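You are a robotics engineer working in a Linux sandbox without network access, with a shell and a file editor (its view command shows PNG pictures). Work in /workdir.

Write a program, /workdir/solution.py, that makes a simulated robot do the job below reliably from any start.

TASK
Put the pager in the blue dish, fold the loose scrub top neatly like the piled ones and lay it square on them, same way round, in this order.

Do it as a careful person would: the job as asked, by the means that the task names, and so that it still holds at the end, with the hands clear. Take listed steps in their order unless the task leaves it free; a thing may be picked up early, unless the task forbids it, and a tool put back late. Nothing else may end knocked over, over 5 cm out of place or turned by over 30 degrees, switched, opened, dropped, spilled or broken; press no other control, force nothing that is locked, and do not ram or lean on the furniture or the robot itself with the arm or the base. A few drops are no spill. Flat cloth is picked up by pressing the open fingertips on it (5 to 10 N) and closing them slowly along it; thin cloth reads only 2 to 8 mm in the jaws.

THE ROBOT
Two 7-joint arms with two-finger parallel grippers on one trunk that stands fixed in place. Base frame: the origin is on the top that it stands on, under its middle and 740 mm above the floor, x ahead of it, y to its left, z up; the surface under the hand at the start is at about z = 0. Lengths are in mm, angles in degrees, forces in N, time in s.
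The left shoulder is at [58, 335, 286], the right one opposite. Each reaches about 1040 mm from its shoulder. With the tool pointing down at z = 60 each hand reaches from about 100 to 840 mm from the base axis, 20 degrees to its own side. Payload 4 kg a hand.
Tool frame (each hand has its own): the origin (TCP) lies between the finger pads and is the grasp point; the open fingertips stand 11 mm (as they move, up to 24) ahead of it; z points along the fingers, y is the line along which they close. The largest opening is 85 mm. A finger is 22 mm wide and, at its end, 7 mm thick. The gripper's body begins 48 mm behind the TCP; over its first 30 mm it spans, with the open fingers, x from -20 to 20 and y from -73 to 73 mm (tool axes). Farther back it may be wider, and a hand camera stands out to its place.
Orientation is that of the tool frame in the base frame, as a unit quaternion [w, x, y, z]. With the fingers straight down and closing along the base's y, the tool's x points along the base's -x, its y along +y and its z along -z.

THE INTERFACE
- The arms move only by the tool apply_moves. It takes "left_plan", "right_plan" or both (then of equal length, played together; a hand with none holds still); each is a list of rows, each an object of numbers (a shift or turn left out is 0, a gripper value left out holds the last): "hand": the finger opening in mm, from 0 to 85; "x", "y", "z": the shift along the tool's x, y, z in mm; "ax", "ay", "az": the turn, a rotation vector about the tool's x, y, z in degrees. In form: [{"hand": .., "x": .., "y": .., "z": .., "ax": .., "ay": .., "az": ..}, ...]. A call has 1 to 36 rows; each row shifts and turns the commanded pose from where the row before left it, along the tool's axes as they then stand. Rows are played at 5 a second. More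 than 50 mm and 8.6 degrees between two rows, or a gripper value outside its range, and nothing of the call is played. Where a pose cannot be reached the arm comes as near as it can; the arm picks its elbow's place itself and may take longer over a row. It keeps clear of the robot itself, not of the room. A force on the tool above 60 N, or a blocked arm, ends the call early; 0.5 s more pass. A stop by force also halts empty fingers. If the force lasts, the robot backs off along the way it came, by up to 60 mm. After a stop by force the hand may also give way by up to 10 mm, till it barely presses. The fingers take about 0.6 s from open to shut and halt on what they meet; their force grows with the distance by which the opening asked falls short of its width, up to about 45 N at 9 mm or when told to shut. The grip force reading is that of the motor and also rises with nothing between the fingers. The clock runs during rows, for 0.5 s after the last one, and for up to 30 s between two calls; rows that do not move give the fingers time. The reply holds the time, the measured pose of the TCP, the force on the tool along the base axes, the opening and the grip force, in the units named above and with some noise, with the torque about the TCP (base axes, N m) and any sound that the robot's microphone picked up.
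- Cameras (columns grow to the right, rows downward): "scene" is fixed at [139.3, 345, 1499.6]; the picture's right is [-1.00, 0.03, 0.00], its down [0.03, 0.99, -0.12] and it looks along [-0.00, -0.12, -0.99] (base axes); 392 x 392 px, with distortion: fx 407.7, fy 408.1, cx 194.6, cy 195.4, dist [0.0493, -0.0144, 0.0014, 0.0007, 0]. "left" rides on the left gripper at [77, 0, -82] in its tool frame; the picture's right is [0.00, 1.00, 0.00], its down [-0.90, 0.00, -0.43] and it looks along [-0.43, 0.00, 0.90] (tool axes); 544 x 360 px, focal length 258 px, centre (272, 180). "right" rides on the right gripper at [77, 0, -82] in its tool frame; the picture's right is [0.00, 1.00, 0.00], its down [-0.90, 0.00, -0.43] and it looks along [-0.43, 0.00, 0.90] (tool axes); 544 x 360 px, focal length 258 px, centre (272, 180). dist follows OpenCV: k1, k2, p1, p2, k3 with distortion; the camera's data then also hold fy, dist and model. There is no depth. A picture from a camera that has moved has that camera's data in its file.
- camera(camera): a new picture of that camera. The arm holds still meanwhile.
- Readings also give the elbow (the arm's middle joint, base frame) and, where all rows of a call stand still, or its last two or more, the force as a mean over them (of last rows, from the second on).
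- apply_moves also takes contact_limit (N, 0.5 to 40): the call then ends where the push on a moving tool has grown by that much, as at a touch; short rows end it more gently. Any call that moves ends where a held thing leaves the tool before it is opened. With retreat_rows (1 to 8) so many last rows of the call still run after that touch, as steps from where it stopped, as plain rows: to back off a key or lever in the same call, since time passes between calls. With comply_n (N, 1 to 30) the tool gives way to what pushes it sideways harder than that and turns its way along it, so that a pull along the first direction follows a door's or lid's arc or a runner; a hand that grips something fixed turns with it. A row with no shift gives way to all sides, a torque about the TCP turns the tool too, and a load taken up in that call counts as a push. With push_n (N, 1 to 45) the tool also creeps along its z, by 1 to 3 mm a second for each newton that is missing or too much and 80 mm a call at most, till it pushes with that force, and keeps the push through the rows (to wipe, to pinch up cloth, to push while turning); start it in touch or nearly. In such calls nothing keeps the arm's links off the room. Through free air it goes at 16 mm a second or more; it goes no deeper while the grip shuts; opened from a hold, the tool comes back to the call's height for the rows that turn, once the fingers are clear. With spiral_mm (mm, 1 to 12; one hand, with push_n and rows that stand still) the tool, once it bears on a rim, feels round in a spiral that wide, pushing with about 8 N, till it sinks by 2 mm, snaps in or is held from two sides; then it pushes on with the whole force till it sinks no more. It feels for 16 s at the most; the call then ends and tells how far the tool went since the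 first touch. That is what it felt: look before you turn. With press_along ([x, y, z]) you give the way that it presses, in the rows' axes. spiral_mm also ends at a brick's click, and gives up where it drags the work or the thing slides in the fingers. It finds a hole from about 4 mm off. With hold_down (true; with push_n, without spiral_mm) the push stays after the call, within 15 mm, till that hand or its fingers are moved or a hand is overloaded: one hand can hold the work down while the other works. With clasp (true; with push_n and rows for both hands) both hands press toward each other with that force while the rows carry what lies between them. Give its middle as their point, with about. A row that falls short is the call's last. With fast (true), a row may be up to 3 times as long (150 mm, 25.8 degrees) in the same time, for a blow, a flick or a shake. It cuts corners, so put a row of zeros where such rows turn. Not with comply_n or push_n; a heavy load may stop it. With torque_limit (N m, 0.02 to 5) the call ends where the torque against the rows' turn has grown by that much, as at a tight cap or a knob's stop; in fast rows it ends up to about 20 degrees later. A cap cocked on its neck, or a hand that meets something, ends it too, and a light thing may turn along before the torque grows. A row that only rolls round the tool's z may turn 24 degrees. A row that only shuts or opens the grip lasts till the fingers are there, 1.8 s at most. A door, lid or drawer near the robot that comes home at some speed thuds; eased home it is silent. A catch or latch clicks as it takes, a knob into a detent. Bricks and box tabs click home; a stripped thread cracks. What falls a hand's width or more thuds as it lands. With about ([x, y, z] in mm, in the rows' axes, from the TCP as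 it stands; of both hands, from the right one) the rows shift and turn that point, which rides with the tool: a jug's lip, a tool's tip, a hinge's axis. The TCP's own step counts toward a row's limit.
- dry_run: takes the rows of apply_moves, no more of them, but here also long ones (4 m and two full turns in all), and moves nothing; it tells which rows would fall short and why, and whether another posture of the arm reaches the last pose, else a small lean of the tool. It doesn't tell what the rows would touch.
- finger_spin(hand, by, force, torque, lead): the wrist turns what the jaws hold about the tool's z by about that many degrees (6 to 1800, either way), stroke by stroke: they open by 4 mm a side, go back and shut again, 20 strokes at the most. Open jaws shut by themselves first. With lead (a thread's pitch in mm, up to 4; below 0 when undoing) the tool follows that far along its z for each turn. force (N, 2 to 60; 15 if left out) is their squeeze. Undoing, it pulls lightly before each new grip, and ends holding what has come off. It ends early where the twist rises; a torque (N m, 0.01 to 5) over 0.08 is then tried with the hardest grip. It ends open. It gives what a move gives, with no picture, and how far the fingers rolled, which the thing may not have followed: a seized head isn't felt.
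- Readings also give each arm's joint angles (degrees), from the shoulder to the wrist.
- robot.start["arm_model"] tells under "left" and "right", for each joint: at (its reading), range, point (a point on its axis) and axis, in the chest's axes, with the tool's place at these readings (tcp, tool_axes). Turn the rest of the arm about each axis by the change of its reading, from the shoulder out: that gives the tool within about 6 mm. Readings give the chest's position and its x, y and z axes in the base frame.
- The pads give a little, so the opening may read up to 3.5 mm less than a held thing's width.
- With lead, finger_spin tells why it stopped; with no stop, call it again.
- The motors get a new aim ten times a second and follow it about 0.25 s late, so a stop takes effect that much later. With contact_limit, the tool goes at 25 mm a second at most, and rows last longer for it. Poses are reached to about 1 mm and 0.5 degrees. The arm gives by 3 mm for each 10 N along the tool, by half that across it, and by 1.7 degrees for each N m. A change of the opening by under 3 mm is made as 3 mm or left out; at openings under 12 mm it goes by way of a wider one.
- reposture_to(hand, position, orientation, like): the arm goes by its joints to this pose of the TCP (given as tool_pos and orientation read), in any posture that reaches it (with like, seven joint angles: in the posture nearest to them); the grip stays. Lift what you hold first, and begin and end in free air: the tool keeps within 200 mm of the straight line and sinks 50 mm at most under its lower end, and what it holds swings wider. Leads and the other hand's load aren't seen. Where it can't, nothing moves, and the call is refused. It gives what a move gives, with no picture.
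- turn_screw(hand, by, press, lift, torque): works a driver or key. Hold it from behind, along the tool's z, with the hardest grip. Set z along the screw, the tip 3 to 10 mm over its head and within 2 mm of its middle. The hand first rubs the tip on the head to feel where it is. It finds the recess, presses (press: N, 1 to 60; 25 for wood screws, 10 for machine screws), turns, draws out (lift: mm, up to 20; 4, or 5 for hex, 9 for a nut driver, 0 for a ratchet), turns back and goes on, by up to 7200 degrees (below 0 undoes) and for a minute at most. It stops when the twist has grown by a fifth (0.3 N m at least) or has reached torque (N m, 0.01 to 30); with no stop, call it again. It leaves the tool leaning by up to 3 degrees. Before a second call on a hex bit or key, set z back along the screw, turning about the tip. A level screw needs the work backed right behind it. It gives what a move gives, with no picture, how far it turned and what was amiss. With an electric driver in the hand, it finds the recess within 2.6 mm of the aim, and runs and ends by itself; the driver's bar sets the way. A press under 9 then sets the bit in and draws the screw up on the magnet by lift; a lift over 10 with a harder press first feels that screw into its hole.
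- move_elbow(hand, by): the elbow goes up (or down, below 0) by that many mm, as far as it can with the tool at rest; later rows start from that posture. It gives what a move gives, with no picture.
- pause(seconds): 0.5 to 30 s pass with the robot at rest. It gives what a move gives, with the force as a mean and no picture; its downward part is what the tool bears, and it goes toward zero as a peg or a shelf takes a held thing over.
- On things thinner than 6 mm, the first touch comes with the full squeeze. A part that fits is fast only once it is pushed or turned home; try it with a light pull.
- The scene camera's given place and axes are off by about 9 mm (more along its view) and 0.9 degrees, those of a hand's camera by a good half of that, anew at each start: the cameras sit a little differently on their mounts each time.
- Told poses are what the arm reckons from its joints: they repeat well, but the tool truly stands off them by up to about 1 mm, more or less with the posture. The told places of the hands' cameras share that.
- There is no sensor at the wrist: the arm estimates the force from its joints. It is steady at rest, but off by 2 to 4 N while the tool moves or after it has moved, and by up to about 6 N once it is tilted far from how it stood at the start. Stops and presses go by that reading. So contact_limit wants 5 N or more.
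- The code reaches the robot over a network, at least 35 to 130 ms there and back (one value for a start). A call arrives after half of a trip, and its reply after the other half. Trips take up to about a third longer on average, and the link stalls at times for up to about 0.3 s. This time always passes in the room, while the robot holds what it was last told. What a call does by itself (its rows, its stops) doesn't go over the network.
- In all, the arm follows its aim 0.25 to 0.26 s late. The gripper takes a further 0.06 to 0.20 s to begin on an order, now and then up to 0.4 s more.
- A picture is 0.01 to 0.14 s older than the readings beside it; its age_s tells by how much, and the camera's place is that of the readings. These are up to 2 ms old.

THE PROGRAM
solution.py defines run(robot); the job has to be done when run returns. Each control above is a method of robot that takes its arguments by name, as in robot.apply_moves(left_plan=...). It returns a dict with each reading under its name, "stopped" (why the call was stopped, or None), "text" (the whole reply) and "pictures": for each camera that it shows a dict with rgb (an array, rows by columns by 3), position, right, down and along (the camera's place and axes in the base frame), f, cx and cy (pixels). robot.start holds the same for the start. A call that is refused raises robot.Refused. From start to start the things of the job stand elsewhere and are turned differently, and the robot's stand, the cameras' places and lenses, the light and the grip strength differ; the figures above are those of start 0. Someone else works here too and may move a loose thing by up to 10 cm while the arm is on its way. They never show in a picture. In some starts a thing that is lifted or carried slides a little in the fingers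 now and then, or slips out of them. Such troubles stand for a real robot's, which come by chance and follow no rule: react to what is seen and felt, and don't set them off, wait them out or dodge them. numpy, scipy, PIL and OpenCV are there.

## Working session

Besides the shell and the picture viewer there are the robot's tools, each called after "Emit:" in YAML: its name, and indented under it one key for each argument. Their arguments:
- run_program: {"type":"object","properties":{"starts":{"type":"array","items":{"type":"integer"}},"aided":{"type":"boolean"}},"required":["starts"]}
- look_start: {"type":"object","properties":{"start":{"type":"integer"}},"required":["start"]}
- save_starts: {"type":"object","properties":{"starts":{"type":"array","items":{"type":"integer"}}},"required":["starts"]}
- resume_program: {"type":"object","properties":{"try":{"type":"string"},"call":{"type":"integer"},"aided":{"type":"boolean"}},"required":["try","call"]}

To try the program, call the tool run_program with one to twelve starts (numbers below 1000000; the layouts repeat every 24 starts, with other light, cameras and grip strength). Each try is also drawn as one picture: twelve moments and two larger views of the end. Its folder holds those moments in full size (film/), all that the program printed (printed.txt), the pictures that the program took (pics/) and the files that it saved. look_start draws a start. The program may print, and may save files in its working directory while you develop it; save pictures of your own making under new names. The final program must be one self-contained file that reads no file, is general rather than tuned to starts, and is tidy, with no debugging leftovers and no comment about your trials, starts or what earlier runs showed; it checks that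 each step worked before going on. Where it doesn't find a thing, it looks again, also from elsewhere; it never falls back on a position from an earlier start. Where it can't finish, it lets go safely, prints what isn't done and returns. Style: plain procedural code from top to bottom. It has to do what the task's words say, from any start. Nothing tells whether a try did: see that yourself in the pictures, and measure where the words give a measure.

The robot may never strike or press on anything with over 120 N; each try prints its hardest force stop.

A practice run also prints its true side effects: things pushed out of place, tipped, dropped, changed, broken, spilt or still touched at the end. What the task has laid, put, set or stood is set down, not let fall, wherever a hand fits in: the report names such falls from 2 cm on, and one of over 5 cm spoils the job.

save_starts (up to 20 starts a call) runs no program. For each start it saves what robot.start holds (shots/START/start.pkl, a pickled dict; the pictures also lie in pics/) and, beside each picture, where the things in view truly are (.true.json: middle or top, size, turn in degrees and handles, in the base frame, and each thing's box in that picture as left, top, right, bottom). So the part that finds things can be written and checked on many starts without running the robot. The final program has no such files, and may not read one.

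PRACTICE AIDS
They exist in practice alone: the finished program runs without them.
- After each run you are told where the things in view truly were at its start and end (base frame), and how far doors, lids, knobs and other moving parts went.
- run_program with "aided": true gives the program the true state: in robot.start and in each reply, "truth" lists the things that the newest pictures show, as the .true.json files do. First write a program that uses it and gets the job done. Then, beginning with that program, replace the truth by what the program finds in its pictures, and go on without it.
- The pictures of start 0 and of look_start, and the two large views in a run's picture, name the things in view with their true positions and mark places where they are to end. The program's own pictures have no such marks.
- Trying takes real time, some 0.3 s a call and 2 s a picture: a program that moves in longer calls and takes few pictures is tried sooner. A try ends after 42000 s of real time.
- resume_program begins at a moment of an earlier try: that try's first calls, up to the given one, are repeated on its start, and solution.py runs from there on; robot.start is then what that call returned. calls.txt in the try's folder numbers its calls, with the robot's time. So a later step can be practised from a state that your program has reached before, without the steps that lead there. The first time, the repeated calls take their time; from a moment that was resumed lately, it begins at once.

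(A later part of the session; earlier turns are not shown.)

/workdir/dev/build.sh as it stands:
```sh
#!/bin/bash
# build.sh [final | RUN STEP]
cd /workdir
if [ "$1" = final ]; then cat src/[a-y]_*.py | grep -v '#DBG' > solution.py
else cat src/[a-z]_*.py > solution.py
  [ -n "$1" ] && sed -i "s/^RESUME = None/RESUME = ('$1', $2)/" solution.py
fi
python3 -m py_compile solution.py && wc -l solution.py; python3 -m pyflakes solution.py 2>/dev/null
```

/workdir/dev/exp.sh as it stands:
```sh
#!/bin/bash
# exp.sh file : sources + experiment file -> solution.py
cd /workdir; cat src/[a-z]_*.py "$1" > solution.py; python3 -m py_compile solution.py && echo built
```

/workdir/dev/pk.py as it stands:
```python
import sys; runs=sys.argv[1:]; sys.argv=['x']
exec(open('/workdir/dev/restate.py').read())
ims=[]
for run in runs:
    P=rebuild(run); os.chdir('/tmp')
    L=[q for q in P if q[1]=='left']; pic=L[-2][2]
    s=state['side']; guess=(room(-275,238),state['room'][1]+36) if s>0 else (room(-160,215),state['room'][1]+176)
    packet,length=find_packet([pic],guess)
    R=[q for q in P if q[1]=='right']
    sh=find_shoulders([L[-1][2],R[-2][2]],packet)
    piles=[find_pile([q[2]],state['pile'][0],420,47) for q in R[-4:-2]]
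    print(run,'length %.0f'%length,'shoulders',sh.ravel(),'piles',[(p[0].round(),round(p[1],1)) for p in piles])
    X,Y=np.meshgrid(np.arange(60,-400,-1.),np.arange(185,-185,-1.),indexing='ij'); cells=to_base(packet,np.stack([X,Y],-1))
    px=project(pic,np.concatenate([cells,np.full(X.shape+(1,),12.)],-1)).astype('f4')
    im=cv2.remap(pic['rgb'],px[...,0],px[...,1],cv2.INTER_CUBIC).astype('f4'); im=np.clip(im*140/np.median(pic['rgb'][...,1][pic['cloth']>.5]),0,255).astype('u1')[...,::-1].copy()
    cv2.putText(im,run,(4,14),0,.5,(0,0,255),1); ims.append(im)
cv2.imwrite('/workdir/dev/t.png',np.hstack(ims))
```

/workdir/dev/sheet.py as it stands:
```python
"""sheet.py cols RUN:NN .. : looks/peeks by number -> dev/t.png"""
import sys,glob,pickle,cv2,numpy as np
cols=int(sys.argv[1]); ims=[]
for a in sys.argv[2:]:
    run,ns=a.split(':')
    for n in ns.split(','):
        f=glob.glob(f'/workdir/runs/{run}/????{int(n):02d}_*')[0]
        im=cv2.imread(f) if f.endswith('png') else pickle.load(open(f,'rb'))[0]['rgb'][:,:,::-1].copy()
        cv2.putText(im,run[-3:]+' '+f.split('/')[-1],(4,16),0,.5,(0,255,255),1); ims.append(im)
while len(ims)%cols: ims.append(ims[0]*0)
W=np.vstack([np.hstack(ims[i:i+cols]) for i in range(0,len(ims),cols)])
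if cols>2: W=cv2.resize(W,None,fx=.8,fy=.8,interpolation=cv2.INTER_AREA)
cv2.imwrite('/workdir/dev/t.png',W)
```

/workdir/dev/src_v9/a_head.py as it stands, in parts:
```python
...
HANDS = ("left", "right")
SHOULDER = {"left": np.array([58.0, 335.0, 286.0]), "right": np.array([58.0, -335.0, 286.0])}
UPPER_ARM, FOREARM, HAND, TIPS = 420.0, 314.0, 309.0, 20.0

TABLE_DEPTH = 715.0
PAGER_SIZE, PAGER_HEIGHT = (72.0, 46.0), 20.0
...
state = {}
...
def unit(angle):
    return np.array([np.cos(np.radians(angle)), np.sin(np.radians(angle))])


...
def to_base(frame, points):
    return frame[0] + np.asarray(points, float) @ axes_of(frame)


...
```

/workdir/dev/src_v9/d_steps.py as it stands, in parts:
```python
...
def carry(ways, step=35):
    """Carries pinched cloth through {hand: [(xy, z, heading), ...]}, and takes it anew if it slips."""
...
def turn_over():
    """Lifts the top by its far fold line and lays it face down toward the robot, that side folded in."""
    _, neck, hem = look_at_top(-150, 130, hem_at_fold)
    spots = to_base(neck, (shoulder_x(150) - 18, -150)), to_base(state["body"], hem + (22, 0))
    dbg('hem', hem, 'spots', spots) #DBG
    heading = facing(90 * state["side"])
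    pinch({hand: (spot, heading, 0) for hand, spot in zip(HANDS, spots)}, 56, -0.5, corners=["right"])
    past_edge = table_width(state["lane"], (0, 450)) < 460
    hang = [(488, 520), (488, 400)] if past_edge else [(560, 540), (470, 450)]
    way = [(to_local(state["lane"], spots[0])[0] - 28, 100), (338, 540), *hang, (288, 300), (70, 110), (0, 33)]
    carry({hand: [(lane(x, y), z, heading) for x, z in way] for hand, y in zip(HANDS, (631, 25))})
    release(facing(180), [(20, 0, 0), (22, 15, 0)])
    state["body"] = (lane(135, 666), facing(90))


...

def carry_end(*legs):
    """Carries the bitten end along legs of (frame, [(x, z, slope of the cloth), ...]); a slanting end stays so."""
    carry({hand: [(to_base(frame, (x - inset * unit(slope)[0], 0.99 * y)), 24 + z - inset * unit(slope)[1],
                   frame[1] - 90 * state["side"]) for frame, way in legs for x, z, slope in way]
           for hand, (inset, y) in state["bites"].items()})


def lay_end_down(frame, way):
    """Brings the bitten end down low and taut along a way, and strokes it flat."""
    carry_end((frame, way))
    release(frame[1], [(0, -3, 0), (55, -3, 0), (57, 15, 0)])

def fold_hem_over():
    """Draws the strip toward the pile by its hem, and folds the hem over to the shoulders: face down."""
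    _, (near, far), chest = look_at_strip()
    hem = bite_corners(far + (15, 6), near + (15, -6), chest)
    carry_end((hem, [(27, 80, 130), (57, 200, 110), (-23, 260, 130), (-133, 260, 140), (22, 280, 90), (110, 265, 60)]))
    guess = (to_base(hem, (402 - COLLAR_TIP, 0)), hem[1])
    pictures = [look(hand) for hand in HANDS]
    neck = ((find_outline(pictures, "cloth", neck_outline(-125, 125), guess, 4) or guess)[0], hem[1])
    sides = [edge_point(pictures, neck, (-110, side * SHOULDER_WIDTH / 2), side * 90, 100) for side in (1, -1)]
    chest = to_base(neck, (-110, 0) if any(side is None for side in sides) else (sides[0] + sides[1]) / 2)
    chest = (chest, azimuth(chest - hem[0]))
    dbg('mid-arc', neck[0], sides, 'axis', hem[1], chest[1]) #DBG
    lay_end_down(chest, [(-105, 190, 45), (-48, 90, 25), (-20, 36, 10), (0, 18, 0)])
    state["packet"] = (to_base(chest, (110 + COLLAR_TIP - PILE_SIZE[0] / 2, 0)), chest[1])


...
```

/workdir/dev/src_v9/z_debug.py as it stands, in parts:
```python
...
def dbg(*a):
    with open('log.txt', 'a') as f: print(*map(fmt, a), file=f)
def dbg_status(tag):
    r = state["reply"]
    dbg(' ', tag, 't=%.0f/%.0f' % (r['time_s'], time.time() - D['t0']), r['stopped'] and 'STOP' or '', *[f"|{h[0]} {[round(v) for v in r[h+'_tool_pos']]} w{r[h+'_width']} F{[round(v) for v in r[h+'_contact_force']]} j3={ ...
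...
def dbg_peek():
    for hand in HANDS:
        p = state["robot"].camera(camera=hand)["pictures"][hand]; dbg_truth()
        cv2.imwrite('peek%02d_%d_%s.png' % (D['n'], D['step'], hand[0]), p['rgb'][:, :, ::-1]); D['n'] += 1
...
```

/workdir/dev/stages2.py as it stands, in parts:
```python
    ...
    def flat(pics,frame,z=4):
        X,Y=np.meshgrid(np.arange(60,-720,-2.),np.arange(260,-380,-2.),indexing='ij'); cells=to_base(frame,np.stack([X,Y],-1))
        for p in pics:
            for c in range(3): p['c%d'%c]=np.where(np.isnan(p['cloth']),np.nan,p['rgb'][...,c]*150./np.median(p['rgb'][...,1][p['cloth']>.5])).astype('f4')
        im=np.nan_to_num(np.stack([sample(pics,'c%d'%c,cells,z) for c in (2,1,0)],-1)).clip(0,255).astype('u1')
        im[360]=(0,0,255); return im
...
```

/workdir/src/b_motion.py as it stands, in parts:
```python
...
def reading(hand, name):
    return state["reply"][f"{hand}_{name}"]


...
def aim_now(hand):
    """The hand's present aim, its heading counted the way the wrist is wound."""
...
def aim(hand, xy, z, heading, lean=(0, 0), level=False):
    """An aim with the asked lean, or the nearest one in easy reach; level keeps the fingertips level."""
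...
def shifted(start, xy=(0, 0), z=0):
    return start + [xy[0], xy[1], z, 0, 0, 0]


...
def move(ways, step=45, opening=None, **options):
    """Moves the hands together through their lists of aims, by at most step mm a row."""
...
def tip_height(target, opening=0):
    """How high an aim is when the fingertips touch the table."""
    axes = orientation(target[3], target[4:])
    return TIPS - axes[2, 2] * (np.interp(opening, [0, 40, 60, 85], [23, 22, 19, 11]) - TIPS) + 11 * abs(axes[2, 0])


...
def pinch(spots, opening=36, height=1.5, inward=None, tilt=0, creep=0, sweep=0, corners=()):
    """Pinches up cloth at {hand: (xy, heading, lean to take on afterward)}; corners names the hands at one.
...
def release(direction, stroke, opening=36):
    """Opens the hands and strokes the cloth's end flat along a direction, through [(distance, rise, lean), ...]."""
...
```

```bash
cd /workdir; cat runs/118_start349/log.txt | cut -c1-230; ls runs/118_start349 | grep look; python3 dev/sheet.py 2 118_start349:2,3,4,5
```

```text
== 6 x calls 0 t=160/2
bites {left: (2.944 -131.1), right: (-2.944 131.1)} ([ 296.  -103.5] 89.66)
  resumed t=160/2  |l [426, 5, 282] w4.8 F[-2, -1, -1] j3=-35 |r [167, 8, 287] w3.6 F[2, -2, 2] j3=30
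   TRUE H- (368 -10 277) H+ (254 7 283) T+ (346 163 5) T- (408 183 18) neck (286 275 2) top 288
  outline cloth moved [-7.  9.] 0.8 share 0.59
mid-arc [289.2 271.6] ([-110.   140.5] [-110.  -149.5]) axis 89.66 90.63
  carried t=163/51  |l [423, 185, 38] w3.1 F[-3, -1, 2] j3=-56 |r [166, 182, 42] w3.6 F[2, 1, 2] j3=22
aims ([423.2 169.3  45.4   0.9   1.1 -52.5] [162.6 171.8  45.1   0.4 -11.9 -32.3]) ((296 655.9 409) (121.1 70.1 402.9))
   TRUE H- (387 201 21) H+ (232 213 33) T+ (346 164 5) T- (408 185 12) neck (286 275 2) top 47
   untwist left [294. 107. 106. -89.   0. -23.] (-22.6 33.6 -60.7 138.4 40.6 14.2 20.8)
   -> (-11.4 25.8 -42.7 138.6 -15.8 11.7 77.9)
  before rake t=175/114  |l [293, 115, 105] w84.7 F[-1, 0, 1] j3=-43 |r [296, -88, 149] w85.2 F[2, 0, 0] j3=19
[293.4 107.  106.2 -89.5  -0.1 -22.8] (-11.4 25.8 -42.7 138.6 -15.8 11.7 77.9)
  mount left [-6.   2.7 10.6  1.1]
  raked t=185/165  |l [292, 256, 105] w84.7 F[-2, 1, 1] j3=-87 |r [296, -88, 149] w85.2 F[2, 0, 0] j3=19
packet ([293.7 107.6] 90.63) to [331.3  74.1]
   untwist left [303. 168. 230.   1.   0.   0.] (-26.5 12.3 -69.1 116.9 13.5 59.4 -49.9)
   -> (4 5 -31.6 117.6 3.2 58.2 -37.9)
   TRUE H- (386 202 13) H+ (239 223 23) T+ (346 164 5) T- (408 185 11) neck (286 275 2) top 47
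  mount left [-7.7  3.  11.2  1. ]
look00_6_l.pkl
look01_6_r.pkl
look04_6_l.pkl
look05_6_l.pkl
```

View /workdir/dev/t.png

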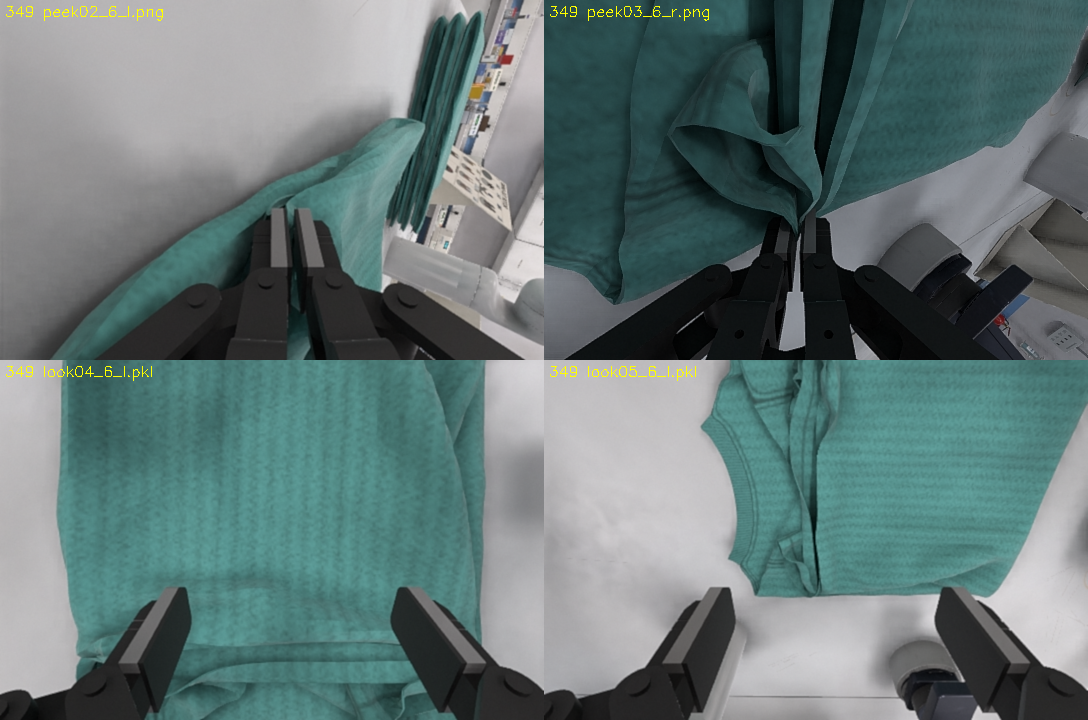

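```bash
cd /workdir; cp dev/x_349f.py dev/x_349i.py; cat >> dev/x_349i.py <<'EOF'
x_lay0 = x_lay
def x_lay(chest):
    x_lay0(chest)
    def at(x, z):
        target = aim("left", to_base(chest, (x, -15)), z + 20, chest[1] - 90, to_base((0, chest[1]), (-42, 22)))
        return shifted(target, z=tip_height(target, 0) - 20)
    away = aim("right", to_base(chest, (-184, 0)), 130, chest[1])
    move({"left": [aim_now("left"), at(-55, 90)], "right": [aim("right", to_base(chest, (-184, 100)), 130, chest[1] - 45), away]}, opening=4)
    dbg_status('before rake'); dbg(aim_now('left'), reading('left', 'joint angles'))
    move({"left": [at(-55, 22), at(-10, 18), at(70, 18), at(80, 90)]}, 15)
    dbg_status('raked')
STOP = 7
EOF
dev/exp.sh dev/x_349i.py
```

```text
built
```

Emit:
resume_program:
  try: "110_start349"
  call: 67
  aided: true

```text
start 349: the program ran to its end; ended at 194 s after 20 calls; force stops 0; side effects: none; picture: runs/119_start349/film.png
truly, at the start (base frame, mm): pager middle [205.0, -91.0, 10.0], turned 65.0 degrees; dish top [360.0, 613.0, 4.0], turned 66.0 degrees; teal scrub top middle [327.0, 241.0, 7.0], its own corners (two of the hem, then the upper outer ends) [[579.0, 374.0, 2.0], [370.0, -76.0, 2.0], [387.0, -66.0, 5.0], [279.0, 303.0, 9.0]], the middle of its top edge [513.0, 298.0, 6.0], 49% lying open; blue dish middle [360.0, 613.0, 13.0], turned 66.0 degrees; folded teal scrub top middle [367.0, -321.0, 49.0], turned 87.0 degrees; folded teal scrub top middle [357.0, -313.0, 29.0], turned 88.0 degrees; folded teal scrub top middle [351.0, -316.0, 9.0], turned 86.0 degrees
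truly, at the end (base frame, mm): pager middle [361.0, 612.0, 14.0], turned -114.0 degrees; dish top [361.0, 613.0, 4.0], turned 66.0 degrees; teal scrub top middle [334.0, 73.0, 13.0], its own corners (two of the hem, then the upper outer ends) [[477.0, 56.0, 11.0], [422.0, 185.0, 16.0], [416.0, 62.0, 5.0], [464.0, 16.0, 10.0]], the middle of its top edge [485.0, 168.0, 2.0], 27% lying open; folded teal scrub top middle [367.0, -321.0, 49.0], turned 87.0 degrees; folded teal scrub top middle [357.0, -313.0, 29.0], turned 88.0 degrees; folded teal scrub top middle [351.0, -316.0, 9.0], turned 86.0 degrees
The pager is in the dish and the folded top lies on the pile.
```

```bash
cd /workdir; cat runs/119_start349/log.txt | cut -c1-230 | tail -16; python3 dev/sheet.py 2 119_start349:4,5
```

```text
   TRUE H- (384 209 12) H+ (232 212 34) T+ (346 164 5) T- (409 185 8) neck (286 275 2) top 46
  before rake t=171/99  |l [315, 119, 110] w4.3 F[-2, 1, 1] j3=-59 |r [295, -23, 131] w4.8 F[1, 0, 0] j3=6
[308.4 106.2 116.2   0.5 -21.8 -42.3] (-37.2 57 -58.9 122 0.9 35.9 -13.2)
  raked t=176/154  |l [313, 256, 109] w4.3 F[-2, 0, 0] j3=-57 |r [295, -23, 131] w4.8 F[1, 0, 0] j3=6
packet ([293.7 107.6] 90.63) to [331.3  74.1]
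   untwist left [303. 168. 230.   1.   0.   0.] (-22.1 9.3 -61.8 117.3 9.7 58.4 -45.1)
   -> (3.3 5.1 -32.4 117.5 3.5 58.3 -38.2)
   TRUE H- (378 227 12) H+ (238 236 16) T+ (345 176 5) T- (407 198 10) neck (283 285 2) top 76
  mount left [-7.6  3.1 10.8  0.9]
== 7 x calls 13 t=180/158
turn 23
  slid t=188/233  |l [411, 107, 27] w60.5 F[-2, 1, 4] j3=-24 |r [211, 23, 24] w60.5 F[2, -2, 5] j3=22
   untwist left [386. 100. 230. -55.   0.   0.] (-6.7 29.3 -61.4 99.5 27.3 68 -7.1)
   -> (20 18.3 -19.8 100.7 6.8 62.2 13.1)
   TRUE H- (477 56 11) H+ (422 185 16) T+ (416 62 5) T- (464 16 10) neck (485 168 2) top 74
  mount left [-6.9  2.7 11.3  0.2]
```

View /workdir/dev/t.png

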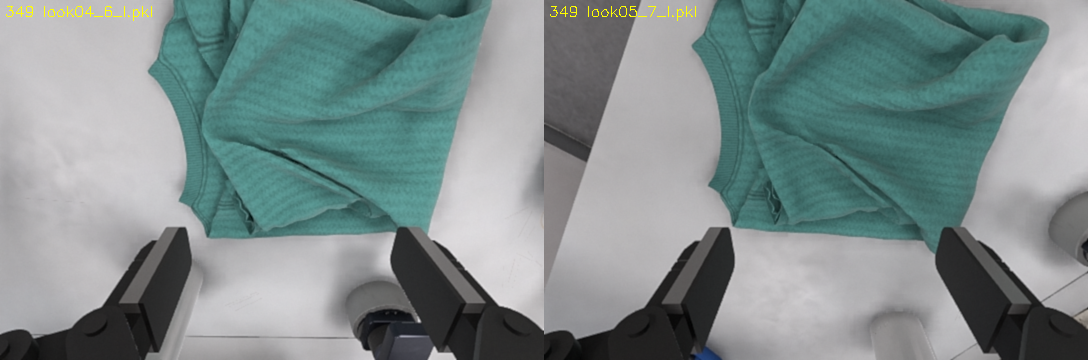

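```bash
cd /workdir; grep -n "zip(HANDS, spots)}, " dev/src_v8/d_steps.py dev/src_v6/d_steps.py dev/src_v4/d_steps.py
python3 - <<'EOF'
p='src/d_steps.py'; s=open(p).read()
s=s.replace('''    pinch({hand: (spot, heading, 0) for hand, spot in zip(HANDS, spots)}, 56, -0.5, corners=["right"])
''','''    pinch({"left": (spots[0], heading, 0)}, 42)
    pinch({"right": (spots[1], heading, 0)}, 56, -0.5, corners=["right"])
''')
s=s.replace('''def carry_end(*legs):
    """Carries the bitten end along legs of (frame, [(x, z, slope of the cloth), ...]); a slanting end stays so."""
    carry({hand: [(to_base(frame, (x - inset * unit(slope)[0], 0.99 * y)), 24 + z - inset * unit(slope)[1],
                   frame[1] - 90 * state["side"]) for frame, way in legs for x, z, slope in way]
           for hand, (inset, y) in state["bites"].items()})


def lay_end_down(frame, way):
    """Brings the bitten end down low and taut along a way, and strokes it flat."""
    carry_end((frame, way))
''','''def carry_end(*legs, leans=NO_LEANS):
    """Carries the bitten end along legs of (frame, [(x, z, slope of the cloth), ...]); a slanting end stays so.

    The hands take on their leans, given in the frame, as the cloth comes level.
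    """
    carry({hand: [(to_base(frame, (x - inset * unit(slope)[0], 0.99 * y)), 24 + z - inset * unit(slope)[1],
                   frame[1] - 90 * state["side"], (1 - slope / 70) * to_base((0, frame[1]), lean))
                  for frame, way in legs for x, z, slope in way]
           for (hand, (inset, y)), lean in zip(state["bites"].items(), leans)})


def lay_end_down(frame, way, leans=NO_LEANS):
    """Brings the bitten end down low and taut along a way, and strokes it flat."""
    carry_end((frame, way), leans=leans)
''')
s=s.replace('''    lay_end_down(chest, [(-105, 190, 45), (-48, 90, 25), (-20, 36, 10), (0, 18, 0)])
''','''    lay_end_down(chest, [(-105, 190, 45), (-44, 90, 25), (-12, 40, 10), (10, 23, 0)], [(-52, 0), (-34, 14)])
''')
s=s.replace('''    """Draws the strip toward the pile by its hem, and folds the hem over to the shoulders: face down."""
''','''    """Draws the strip toward the pile by its hem, and folds the hem over to the shoulders: face down.

    The fingertips trail as they lay the hem down, or it would curl back.
    """
''')
open(p,'w').write(s)
p='src/a_head.py'; s=open(p).read()
s=s.replace('''UPPER_ARM, FOREARM, HAND, TIPS = 420.0, 314.0, 309.0, 20.0
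''','''UPPER_ARM, FOREARM, HAND, TIPS = 420.0, 314.0, 309.0, 20.0
NO_LEANS = ((0, 0), (0, 0))
''')
open(p,'w').write(s)
EOF
diff -r src dev/src_v9; dev/build.sh; python3 dev/mock.py 2>&1 | tail -40; cat dev/lanes2.py | head -30
```

```text
dev/src_v8/d_steps.py:373:    pinch({hand: (spot, heading, 0) for hand, spot in zip(HANDS, spots)}, 45, corners=["right"])
dev/src_v6/d_steps.py:358:    pinch({hand: (spot, heading, 0) for hand, spot in zip(HANDS, spots)}, 45, corners=["right"])
diff -r src/a_head.py dev/src_v9/a_head.py
17d16
< NO_LEANS = ((0, 0), (0, 0))
diff -r src/d_steps.py dev/src_v9/d_steps.py
373,374c373
<     pinch({"left": (spots[0], heading, 0)}, 42)
<     pinch({"right": (spots[1], heading, 0)}, 56, -0.5, corners=["right"])
---
>     pinch({hand: (spot, heading, 0) for hand, spot in zip(HANDS, spots)}, 56, -0.5, corners=["right"])
430,434c429,430
< def carry_end(*legs, leans=NO_LEANS):
<     """Carries the bitten end along legs of (frame, [(x, z, slope of the cloth), ...]); a slanting end stays so.
< 
<     The hands take on their leans, given in the frame, as the cloth comes level.
<     """
---
> def carry_end(*legs):
>     """Carries the bitten end along legs of (frame, [(x, z, slope of the cloth), ...]); a slanting end stays so."""
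436,438c432,433
<                    frame[1] - 90 * state["side"], (1 - slope / 70) * to_base((0, frame[1]), lean))
<                   for frame, way in legs for x, z, slope in way]
<            for (hand, (inset, y)), lean in zip(state["bites"].items(), leans)})
---
>                    frame[1] - 90 * state["side"]) for frame, way in legs for x, z, slope in way]
>            for hand, (inset, y) in state["bites"].items()})
441c436
< def lay_end_down(frame, way, leans=NO_LEANS):
---
> def lay_end_down(frame, way):
443c438
<     carry_end((frame, way), leans=leans)
---
>     carry_end((frame, way))
448,451c443
<     """Draws the strip toward the pile by its hem, and folds the hem over to the shoulders: face down.
< 
<     The fingertips trail as they lay the hem down, or it would curl back.
<     """
---
>     """Draws the strip toward the pile by its hem, and folds the hem over to the shoulders: face down."""
462c454
<     lay_end_down(chest, [(-105, 190, 45), (-44, 90, 25), (-12, 40, 10), (10, 23, 0)], [(-52, 0), (-34, 14)])
---
>     lay_end_down(chest, [(-105, 190, 45), (-48, 90, 25), (-20, 36, 10), (0, 18, 0)])
1418 solution.py
  pinch t=96/6  |l [570, 451, 23] w4 F[0, 0, 0] j3=0 |r [531, -82, 23] w4 F[0, 0, 0] j3=0
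  carried t=100/6  |l [358, 447, 36] w4 F[0, 0, 0] j3=0 |r [409, -84, 36] w4 F[0, 0, 0] j3=0
== 6 folding it across calls 60 t=103/6
  outline cloth moved [0.8 0.1] 0 share 1
neck [293.2 552.6] 0
strip ([-659.5  136.5] [-659.5 -136.5]) ([-150.   139.5] [-150.  -140.5]) ([ -40.  -141.5] [ -70.  -141.5] [-100.  -140.5] [-130.  -140.5])
  pinch t=112/6  |l [435, -91, 26] w4 F[0, 0, 0] j3=0 |r [177, -95, 27] w4 F[0, 0, 0] j3=0
  carried t=116/6  |l [432, 20, 289] w4 F[0, 0, 0] j3=0 |r [173, 16, 289] w4 F[0, 0, 0] j3=0
  outline cloth moved [-3.2  7. ] 0.1 share 1
mid-arc [291.2 286.8] ([-110.   138.5] [-110.  -141.5]) axis 90.94 92.11
      ! left [423. 207.  39.] strain 0 lean 52 [  2. -52.] rel 40
      ! right [169. 192.  44.] strain 35 lean 33 [-13. -30.] rel 76
  carried t=119/6  |l [423, 207, 39] w4 F[0, 0, 0] j3=0 |r [169, 192, 44] w4 F[0, 0, 0] j3=0
      ! left [423. 207.  50.] strain 0 lean 52 [  2. -52.] rel 21
      ! right [169. 192.  49.] strain 39 lean 33 [-13. -30.] rel 76
      ! left [421. 264.  65.] strain 0 lean 52 [  2. -52.] rel 21
      ! right [167. 246.  65.] strain 36 lean 33 [-11. -20.] rel 77
      ! left [421. 264. 150.] strain 0 lean 52 [  2. -52.] rel 13
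      ! right [167. 246. 150.] strain 131 lean 23 [-11. -20.] rel 77
== 7 turning the packet calls 75 t=122/6
turn 24
      ! left [293. 207. 111.] strain 0 lean 48 [-0.  2.] rel 121
  slid t=130/6  |l [401, 113, 36] w60.0 F[0, 0, 0] j3=0 |r [204, 25, 36] w60.0 F[0, 0, 0] j3=0
== 8 laying it on the pile calls 79 t=131/6
  packet L 372 W 279 282 [[   2.5  141.5]
 [   1.5 -143.5]]
packet ([455.8 175.8] 36.16) length 352.1 near [[  -1.5  141.5]
 [  -2.5 -142.5]]
inside 22
  pinch t=151/7  |l [317, 198, 21] w4 F[0, 0, 0] j3=0 |r [435, 36, 21] w4 F[0, 0, 0] j3=0
  carried t=155/7  |l [209, 119, 424] w4 F[0, 0, 0] j3=0 |r [327, -43, 424] w4 F[0, 0, 0] j3=0
  carried t=157/7  |l [370, -40, 454] w4 F[0, 0, 0] j3=0 |r [438, -229, 454] w4 F[0, 0, 0] j3=0
      ! left [ 509. -206.  273.] strain 0 lean 27 [  4. -10.] rel 40
  carried t=160/7  |l [509, -206, 273] w4 F[0, 0, 0] j3=0 |r [521, -409, 273] w4 F[0, 0, 0] j3=0
  carried t=163/7  |l [291, -221, 108] w4 F[0, 0, 0] j3=0 |r [301, -421, 108] w4 F[0, 0, 0] j3=0
      ! right [ 165. -431.   95.] strain 0 lean 26 [-26.   0.] rel 66
      ! right [ 165. -431.  180.] strain 0 lean 26 [-26.   0.] rel 45
== 9 checking that it lies square calls 98 t=167/7
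lettering [-7.2  3.1] 0.07718 overhang [-9.9 -3.1]
The pager is in the dish and the folded top lies on the pile.
exec(open('/workdir/dev/off.py').read())
for s in range(24):
    T=truth(s); B=s in (3,15,16,19); e=(456*unit(44.8),44.8) if B else (np.array([604,0.]),0); p=T.get('folded teal scrub top49') or T.get('folded teal scrub top29') or T.get('folded teal scrub top9')
    d=T.get('blue dish') or {3:dict(centre=[124,208],yaw=150),16:dict(centre=[76,154],yaw=146),19:dict(centre=[46,163],yaw=144)}.get(s)
    if p is None or d is None: continue
    state['dish']=(np.array(d['centre'][:2]),d['yaw']+90); set_room(e,(np.array(p['centre'][:2]),p['yaw']+90)); set_lane()
    far=453
    while far > 350 and (min(off_pile(lane(far - 5, y)) for y in (25, 125)) < 40 or in_room(lane(far, 605))[0] > 20): far -= 5
    print(s,state['lane'],state['side'],'room',in_room(state['lane'][0]).round(),'far',far,'feet',round(-max(to_local(state["lane"], SHOULDER[hand][:2])[0] for hand in HANDS)),'tw',round(table_width(state['lane'],(0,450))))
```

```bash
cd /workdir; python3 dev/lanes2.py; python3 dev/mock.py B 15 2>&1 | tail -3; echo $((349%24))
```

```text
0 (array([ 167., -105.]), 0.0) 1 room [-437.   42.] far 453 feet 109 tw 437
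1 (array([ 167., -120.]), 0.0) 1 room [-437.   56.] far 453 feet 109 tw 437
2 (array([ 167., -111.]), 1.0) 1 room [-437.   43.] far 453 feet 101 tw 445
3 (array([ 122., -495.]), -8.0) -1 room [-718.  285.] far 393 feet 86 tw 595
4 (array([ 170., -105.]), 1.0) 1 room [-434.   38.] far 453 feet 104 tw 442
5 (array([ 167., -120.]), 0.0) 1 room [-437.   56.] far 453 feet 109 tw 437
6 (array([ 167., -132.]), 0.0) 1 room [-437.   41.] far 453 feet 109 tw 437
9 (array([ 167., -120.]), 0.0) 1 room [-437.   50.] far 453 feet 109 tw 437
12 (array([ 167., -120.]), 0.0) 1 room [-437.   52.] far 453 feet 109 tw 437
13 (array([ 167., -126.]), 1.0) 1 room [-437.   39.] far 453 feet 101 tw 445
15 (array([  98., -468.]), -12.0) -1 room [-716.  269.] far 398 feet 67 tw 620
16 (array([ 116., -480.]), -8.0) -1 room [-712.  263.] far 393 feet 78 tw 585
17 (array([173., -99.]), 2.0) 1 room [-431.   33.] far 453 feet 100 tw 447
18 (array([ 167., -126.]), 0.0) 1 room [-437.   45.] far 453 feet 109 tw 437
19 (array([ 140., -495.]), -2.0) -1 room [-705.  232.] far 408 feet 88 tw 551
21 (array([173., -96.]), 2.0) 1 room [-431.   31.] far 453 feet 100 tw 447
22 (array([ 167., -108.]), 1.0) 1 room [-437.   45.] far 453 feet 101 tw 445
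23 (array([ 167., -105.]), 0.0) 1 room [-437.   46.] far 453 feet 109 tw 437
      ! right [ 700. -398.  320.] strain 0 lean 8 [4. 0.] rel 160
      ! right [ 654. -511.  320.] strain 0 lean 3 [-0. -0.] rel 165
The pager is in the dish and the folded top lies on the pile.
13
```

```bash
cd /workdir; dev/build.sh final; awk 'length>120' solution.py; grep -c dbg solution.py; cp solution.py dev/final_v10.py; rm -rf dev/src_v10; cp -r src dev/src_v10
```

```text
1307 solution.py
0
```

Emit:
run_program:
  starts: [356,357,358,359]

```text
start 356: the program ran to its end; ended at 271 s after 108 calls; force stops 0; side effects: none; picture: runs/120_start356/film.png
truly, at the start (base frame, mm): pager middle [114.0, -29.0, 10.0], turned 87.0 degrees; dish top [208.0, 620.0, 4.0], turned 112.0 degrees; teal scrub top middle [287.0, 248.0, 7.0], its own corners (two of the hem, then the upper outer ends) [[528.0, 398.0, 2.0], [353.0, -66.0, 2.0], [369.0, -54.0, 5.0], [234.0, 306.0, 9.0]], the middle of its top edge [468.0, 317.0, 6.0], 49% lying open; folded teal scrub top middle [398.0, -302.0, 49.0], turned 90.0 degrees; blue dish middle [208.0, 620.0, 13.0], turned 112.0 degrees; folded teal scrub top middle [388.0, -298.0, 29.0], turned 91.0 degrees; folded teal scrub top middle [381.0, -301.0, 9.0], turned 89.0 degrees
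truly, at the end (base frame, mm): pager middle [207.0, 620.0, 14.0], turned -69.0 degrees; dish top [208.0, 620.0, 4.0], turned 112.0 degrees; teal scrub top middle [404.0, -308.0, 70.0], its own corners (two of the hem, then the upper outer ends) [[261.0, -409.0, 68.0], [279.0, -240.0, 67.0], [333.0, -355.0, 79.0], [312.0, -410.0, 77.0]], the middle of its top edge [218.0, -298.0, 60.0], 30% lying open; folded teal scrub top middle [398.0, -302.0, 49.0], turned 90.0 degrees; folded teal scrub top middle [388.0, -298.0, 29.0], turned 91.0 degrees; folded teal scrub top middle [381.0, -301.0, 9.0], turned 89.0 degrees
The pager is in the dish and the folded top lies on the pile.

start 357: the program ran to its end; ended at 243 s after 97 calls; force stops 0; side effects: none; picture: runs/120_start357/film.png
truly, at the start (base frame, mm): pager middle [174.0, -117.0, 10.0], turned 79.0 degrees; dish top [435.0, 658.0, 4.0], turned 53.0 degrees; teal scrub top middle [331.0, 283.0, 7.0], its own corners (two of the hem, then the upper outer ends) [[587.0, 407.0, 2.0], [363.0, -36.0, 2.0], [380.0, -26.0, 5.0], [285.0, 347.0, 9.0]], the middle of its top edge [519.0, 333.0, 6.0], 49% lying open; blue dish middle [435.0, 658.0, 13.0], turned 53.0 degrees
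truly, at the end (base frame, mm): pager middle [437.0, 656.0, 14.0], turned -127.0 degrees; dish top [435.0, 658.0, 4.0], turned 53.0 degrees; teal scrub top middle [384.0, -299.0, 71.0], its own corners (two of the hem, then the upper outer ends) [[254.0, -413.0, 69.0], [226.0, -252.0, 63.0], [322.0, -355.0, 76.0], [304.0, -397.0, 75.0]], the middle of its top edge [224.0, -300.0, 61.0], 29% lying open; folded teal scrub top middle [367.0, -296.0, 49.0], turned 97.0 degrees; folded teal scrub top middle [358.0, -297.0, 29.0], turned 98.0 degrees; folded teal scrub top middle [353.0, -304.0, 9.0], turned 95.0 degrees
The pager is in the dish and the folded top lies on the pile.

start 358: the program ran to its end; ended at 247 s after 100 calls; force stops 0; side effects: none; picture: runs/120_start358/film.png
truly, at the start (base frame, mm): pager middle [78.0, -157.0, 10.0], turned -135.0 degrees; dish top [421.0, 606.0, 4.0], turned 59.0 degrees; teal scrub top middle [327.0, 242.0, 7.0], its own corners (two of the hem, then the upper outer ends) [[578.0, 374.0, 2.0], [370.0, -76.0, 2.0], [387.0, -66.0, 5.0], [279.0, 303.0, 9.0]], the middle of its top edge [513.0, 298.0, 6.0], 49% lying open; blue dish middle [421.0, 606.0, 13.0], turned 59.0 degrees; folded teal scrub top middle [400.0, -301.0, 49.0], turned 90.0 degrees; folded teal scrub top middle [391.0, -297.0, 29.0], turned 91.0 degrees; folded teal scrub top middle [384.0, -300.0, 9.0], turned 88.0 degrees
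truly, at the end (base frame, mm): pager middle [421.0, 608.0, 14.0], turned 59.0 degrees; dish top [422.0, 606.0, 4.0], turned 59.0 degrees; teal scrub top middle [443.0, -269.0, 75.0], its own corners (two of the hem, then the upper outer ends) [[544.0, -175.0, 70.0], [365.0, -160.0, 79.0], [418.0, -178.0, 60.0], [311.0, -395.0, 63.0]], the middle of its top edge [250.0, -304.0, 67.0], 29% lying open; folded teal scrub top middle [400.0, -301.0, 49.0], turned 90.0 degrees; folded teal scrub top middle [391.0, -297.0, 29.0], turned 91.0 degrees; folded teal scrub top middle [384.0, -300.0, 9.0], turned 88.0 degrees
Stopped: the top does not lie square on the pile. Not done: checking that it lies square.

start 359: the program ran to its end; ended at 236 s after 97 calls; force stops 0; side effects: none; picture: runs/120_start359/film.png
truly, at the start (base frame, mm): pager middle [174.0, -60.0, 10.0], turned 106.0 degrees; dish top [284.0, 668.0, 4.0], turned 72.0 degrees; teal scrub top middle [327.0, 241.0, 7.0], its own corners (two of the hem, then the upper outer ends) [[579.0, 374.0, 2.0], [370.0, -76.0, 2.0], [387.0, -66.0, 5.0], [279.0, 303.0, 9.0]], the middle of its top edge [513.0, 298.0, 6.0], 49% lying open; blue dish middle [284.0, 668.0, 13.0], turned 72.0 degrees; folded teal scrub top middle [393.0, -304.0, 49.0], turned 88.0 degrees
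truly, at the end (base frame, mm): pager middle [285.0, 670.0, 14.0], turned -108.0 degrees; dish top [284.0, 668.0, 4.0], turned 72.0 degrees; teal scrub top middle [414.0, -304.0, 71.0], its own corners (two of the hem, then the upper outer ends) [[281.0, -405.0, 73.0], [309.0, -233.0, 70.0], [367.0, -337.0, 80.0], [321.0, -393.0, 76.0]], the middle of its top edge [238.0, -309.0, 62.0], 28% lying open; folded teal scrub top middle [393.0, -304.0, 49.0], turned 88.0 degrees; folded teal scrub top middle [383.0, -298.0, 29.0], turned 89.0 degrees; folded teal scrub top middle [377.0, -300.0, 9.0], turned 87.0 degrees
The pager is in the dish and the folded top lies on the pile.
```

```bash
cd /workdir; python3 dev/fin.py 120_start356:398,-302,90 120_start357:367,-296,97 120_start358:400,-301,90 120_start359:393,-304,88; cp dev/t.png dev/t1.png; python3 dev/pk.py 120_start356 120_start357 120_start358 120_start359; python3 -c "
import cv2,numpy as np
cv2.imwrite('dev/t.png',np.vstack([cv2.imread('dev/t.png'),cv2.imread('dev/t1.png')]))"
```

```text
120_start356 seen-true [ 2.2 -3.5] 0.9
   pile x -178..177 y -140..141 | fold -177 left 135/141 right -140/-138 | L 355 W 281
   end  x -175..198 y -147..152 | fold -172 left 149/142 right -146/-141 | L 373 W 299
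120_start357 seen-true [ 2.  -8.7] 0.5
   pile x -178..178 y -140..142 | fold -177 left 135/141 right -139/-139 | L 356 W 281
   end  x -180..178 y -148..154 | fold -176 left 153/148 right -146/-142 | L 358 W 302
120_start358 seen-true [-1.5 -0.3] 0.7
   pile x -178..177 y -140..142 | fold -177 left 135/141 right -140/-138 | L 355 W 282
   end  x -203..175 y -173..139 | fold -200 left 127/138 right -162/-141 | L 378 W 312
120_start359 seen-true [ 2.3 -2.2] 0.7
   pile x -178..178 y -141..142 | fold -177 left 135/141 right -140/-138 | L 356 W 283
   end  x -190..173 y -153..145 | fold -188 left 143/144 right -150/-140 | L 363 W 298
  packet L 373 W 294 281 [[  -0.5  143.5]
 [   5.5 -140.5]]
120_start356 length 354 shoulders [  -7.5  141.5    1.5 -140.5] piles [(array([ 397., -300.]), np.float64(180.7)), (array([ 396., -299.]), np.float64(180.9))]
  packet L 365 W 291 294 [[   4.5  151.5]
 [   0.5 -136.5]]
120_start357 length 345 shoulders [   4.5  157.5   -6.5 -129.5] piles [(array([ 366., -298.]), np.float64(187.1)), (array([ 364., -288.]), np.float64(187.4))]
  packet L 385 W 305 287 [[   1.5  139.5]
 [   2.5 -134.5]]
120_start358 length 365 shoulders [   0.5  139.5    3.5 -137.5] piles [(array([ 398., -298.]), np.float64(179.5)), (array([ 402., -301.]), np.float64(180.7))]
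  packet L 373 W 283 280 [[   7.5  143.5]
 [   5.5 -138.5]]
120_start359 length 357 shoulders [  -0.5  149.5   -4.5 -135.5] piles [(array([ 394., -304.]), np.float64(178.4)), (array([ 391., -302.]), np.float64(178.7))]
```

View /workdir/dev/t.png

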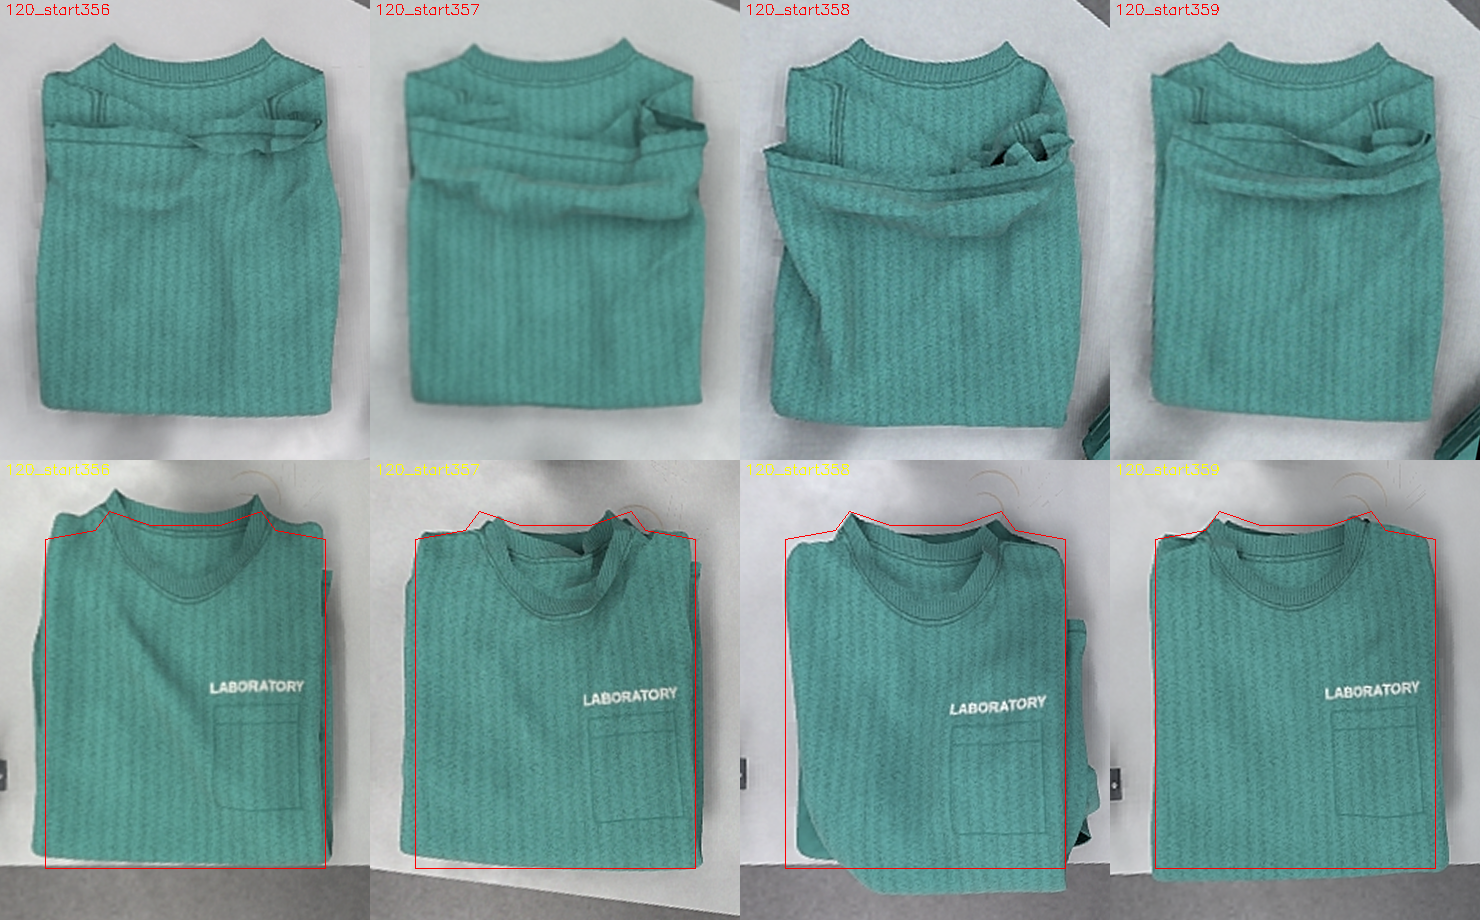

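```bash
cd /workdir; cp dev/x_349f.py dev/x_349j.py; cat >> dev/x_349j.py <<'EOF'
def x_lay(chest):
    carry_end((chest, [(-105, 190, 45), (-36, 90, 25), (2, 40, 10), (32, 20, 0)]), leans=[(-52, 0), (-34, 14)])
    dbg('aims', [aim_now(h) for h in HANDS]); dbg_peek()
    release(chest[1], [(0, -3, 0), (15, -7, 22), (55, -7, 22), (57, 15, 22)])
STOP = 7
EOF
dev/exp.sh dev/x_349j.py; python3 dev/pk.py 106_start33{2,3,4,5,6,7} 107_start34{0,1,2,3} 110_start34{4,5,6,7,8,9} | grep length | cut -c1-60
```

```text
built
106_start332 length 359 shoulders [  -2.5  143.5   -2.5 -140
106_start333 length 358 shoulders [  -0.5  145.5    0.5 -135
106_start334 length 362 shoulders [   0.5  146.5    0.5 -136
106_start335 length 356 shoulders [  -1.5  141.5    3.5 -142
106_start336 length 348 shoulders [   1.5  147.5    5.5 -148
106_start337 length 361 shoulders [  -0.5  151.5    3.5 -133
107_start340 length 349 shoulders [  -1.5  144.5   -1.5 -142
107_start341 length 351 shoulders [   1.5  149.5    5.5 -139
107_start342 length 360 shoulders [   5.5  147.5    3.5 -139
107_start343 length 359 shoulders [  -2.5  146.5   -3.5 -142
110_start344 length 351 shoulders [   0.5  134.5    6.5 -142
110_start345 length 349 shoulders [   1.5  144.5   -3.5 -139
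110_start346 length 360 shoulders [   0.5  140.5   -1.5 -148
110_start347 length 356 shoulders [  -2.5  138.5    2.5 -145
110_start348 length 357 shoulders [   5.5  135.5    3.5 -147
110_start349 length 357 shoulders [   3.5  146.5   -5.5 -140
```

Emit:
resume_program:
  try: "110_start349"
  call: 67
  aided: true

```text
start 349: the program ran to its end; ended at 188 s after 18 calls; force stops 0; side effects: none; picture: runs/121_start349/film.png
truly, at the start (base frame, mm): pager middle [205.0, -91.0, 10.0], turned 65.0 degrees; dish top [360.0, 613.0, 4.0], turned 66.0 degrees; teal scrub top middle [327.0, 241.0, 7.0], its own corners (two of the hem, then the upper outer ends) [[579.0, 374.0, 2.0], [370.0, -76.0, 2.0], [387.0, -66.0, 5.0], [279.0, 303.0, 9.0]], the middle of its top edge [513.0, 298.0, 6.0], 49% lying open; blue dish middle [360.0, 613.0, 13.0], turned 66.0 degrees; folded teal scrub top middle [367.0, -321.0, 49.0], turned 87.0 degrees; folded teal scrub top middle [357.0, -313.0, 29.0], turned 88.0 degrees; folded teal scrub top middle [351.0, -316.0, 9.0], turned 86.0 degrees
truly, at the end (base frame, mm): pager middle [361.0, 612.0, 14.0], turned -114.0 degrees; dish top [361.0, 613.0, 4.0], turned 66.0 degrees; teal scrub top middle [339.0, 76.0, 11.0], its own corners (two of the hem, then the upper outer ends) [[488.0, 47.0, 11.0], [436.0, 186.0, 22.0], [428.0, 66.0, 5.0], [473.0, 17.0, 10.0]], the middle of its top edge [503.0, 167.0, 2.0], 30% lying open; folded teal scrub top middle [367.0, -321.0, 49.0], turned 87.0 degrees; folded teal scrub top middle [357.0, -313.0, 29.0], turned 88.0 degrees; folded teal scrub top middle [351.0, -316.0, 9.0], turned 86.0 degrees
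The pager is in the dish and the folded top lies on the pile.
```

```bash
cd /workdir; cat runs/121_start349/log.txt | cut -c1-200 | tail -16; python3 dev/sheet.py 2 121_start349:4,5 117_start349:4,5
```

```text
mid-arc [289.2 271.6] ([-110.   140.5] [-110.  -149.5]) axis 89.66 90.64
  carried t=163/42  |l [422, 208, 36] w3.1 F[-4, -1, 2] j3=-56 |r [167, 203, 41] w3.6 F[2, 0, 0] j3=20
aims ([422.4 191.8  43.6   0.9   0.9 -52.1] [162.7 193.9  43.8   0.8 -13.7 -28.2])
   TRUE H- (384 217 12) H+ (237 216 32) T+ (344 170 5) T- (407 192 9) neck (283 279 2) top 44
packet ([293.6 107.6] 90.64) to [331.3  74.1]
   untwist left [303. 168. 230.   1.   0.   0.] (-20.9 9 -60.1 117.1 8.9 58.7 -44.1)
   -> (1 5.7 -35.1 117.3 3.9 58.5 -38.6)
   TRUE H- (385 236 12) H+ (239 248 24) T+ (342 190 5) T- (406 210 10) neck (285 302 2) top 46
  mount left [-7.6  3.3 11.2  1.1]
== 7 x calls 11 t=173/90
turn 23
  slid t=182/135  |l [411, 108, 28] w60.5 F[-2, 1, 3] j3=-25 |r [212, 23, 24] w60.5 F[2, 0, 4] j3=27
   untwist left [386. 100. 230. -55.   0.   0.] (-7.9 29.9 -63.4 100 28.5 68.1 -8.3)
   -> (20.3 18.4 -19.4 100.7 6.9 62.4 13.1)
   TRUE H- (488 47 11) H+ (436 186 22) T+ (428 66 5) T- (473 17 10) neck (503 167 2) top 46
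  mount left [-6.3  2.3 10.2  0.8]
```

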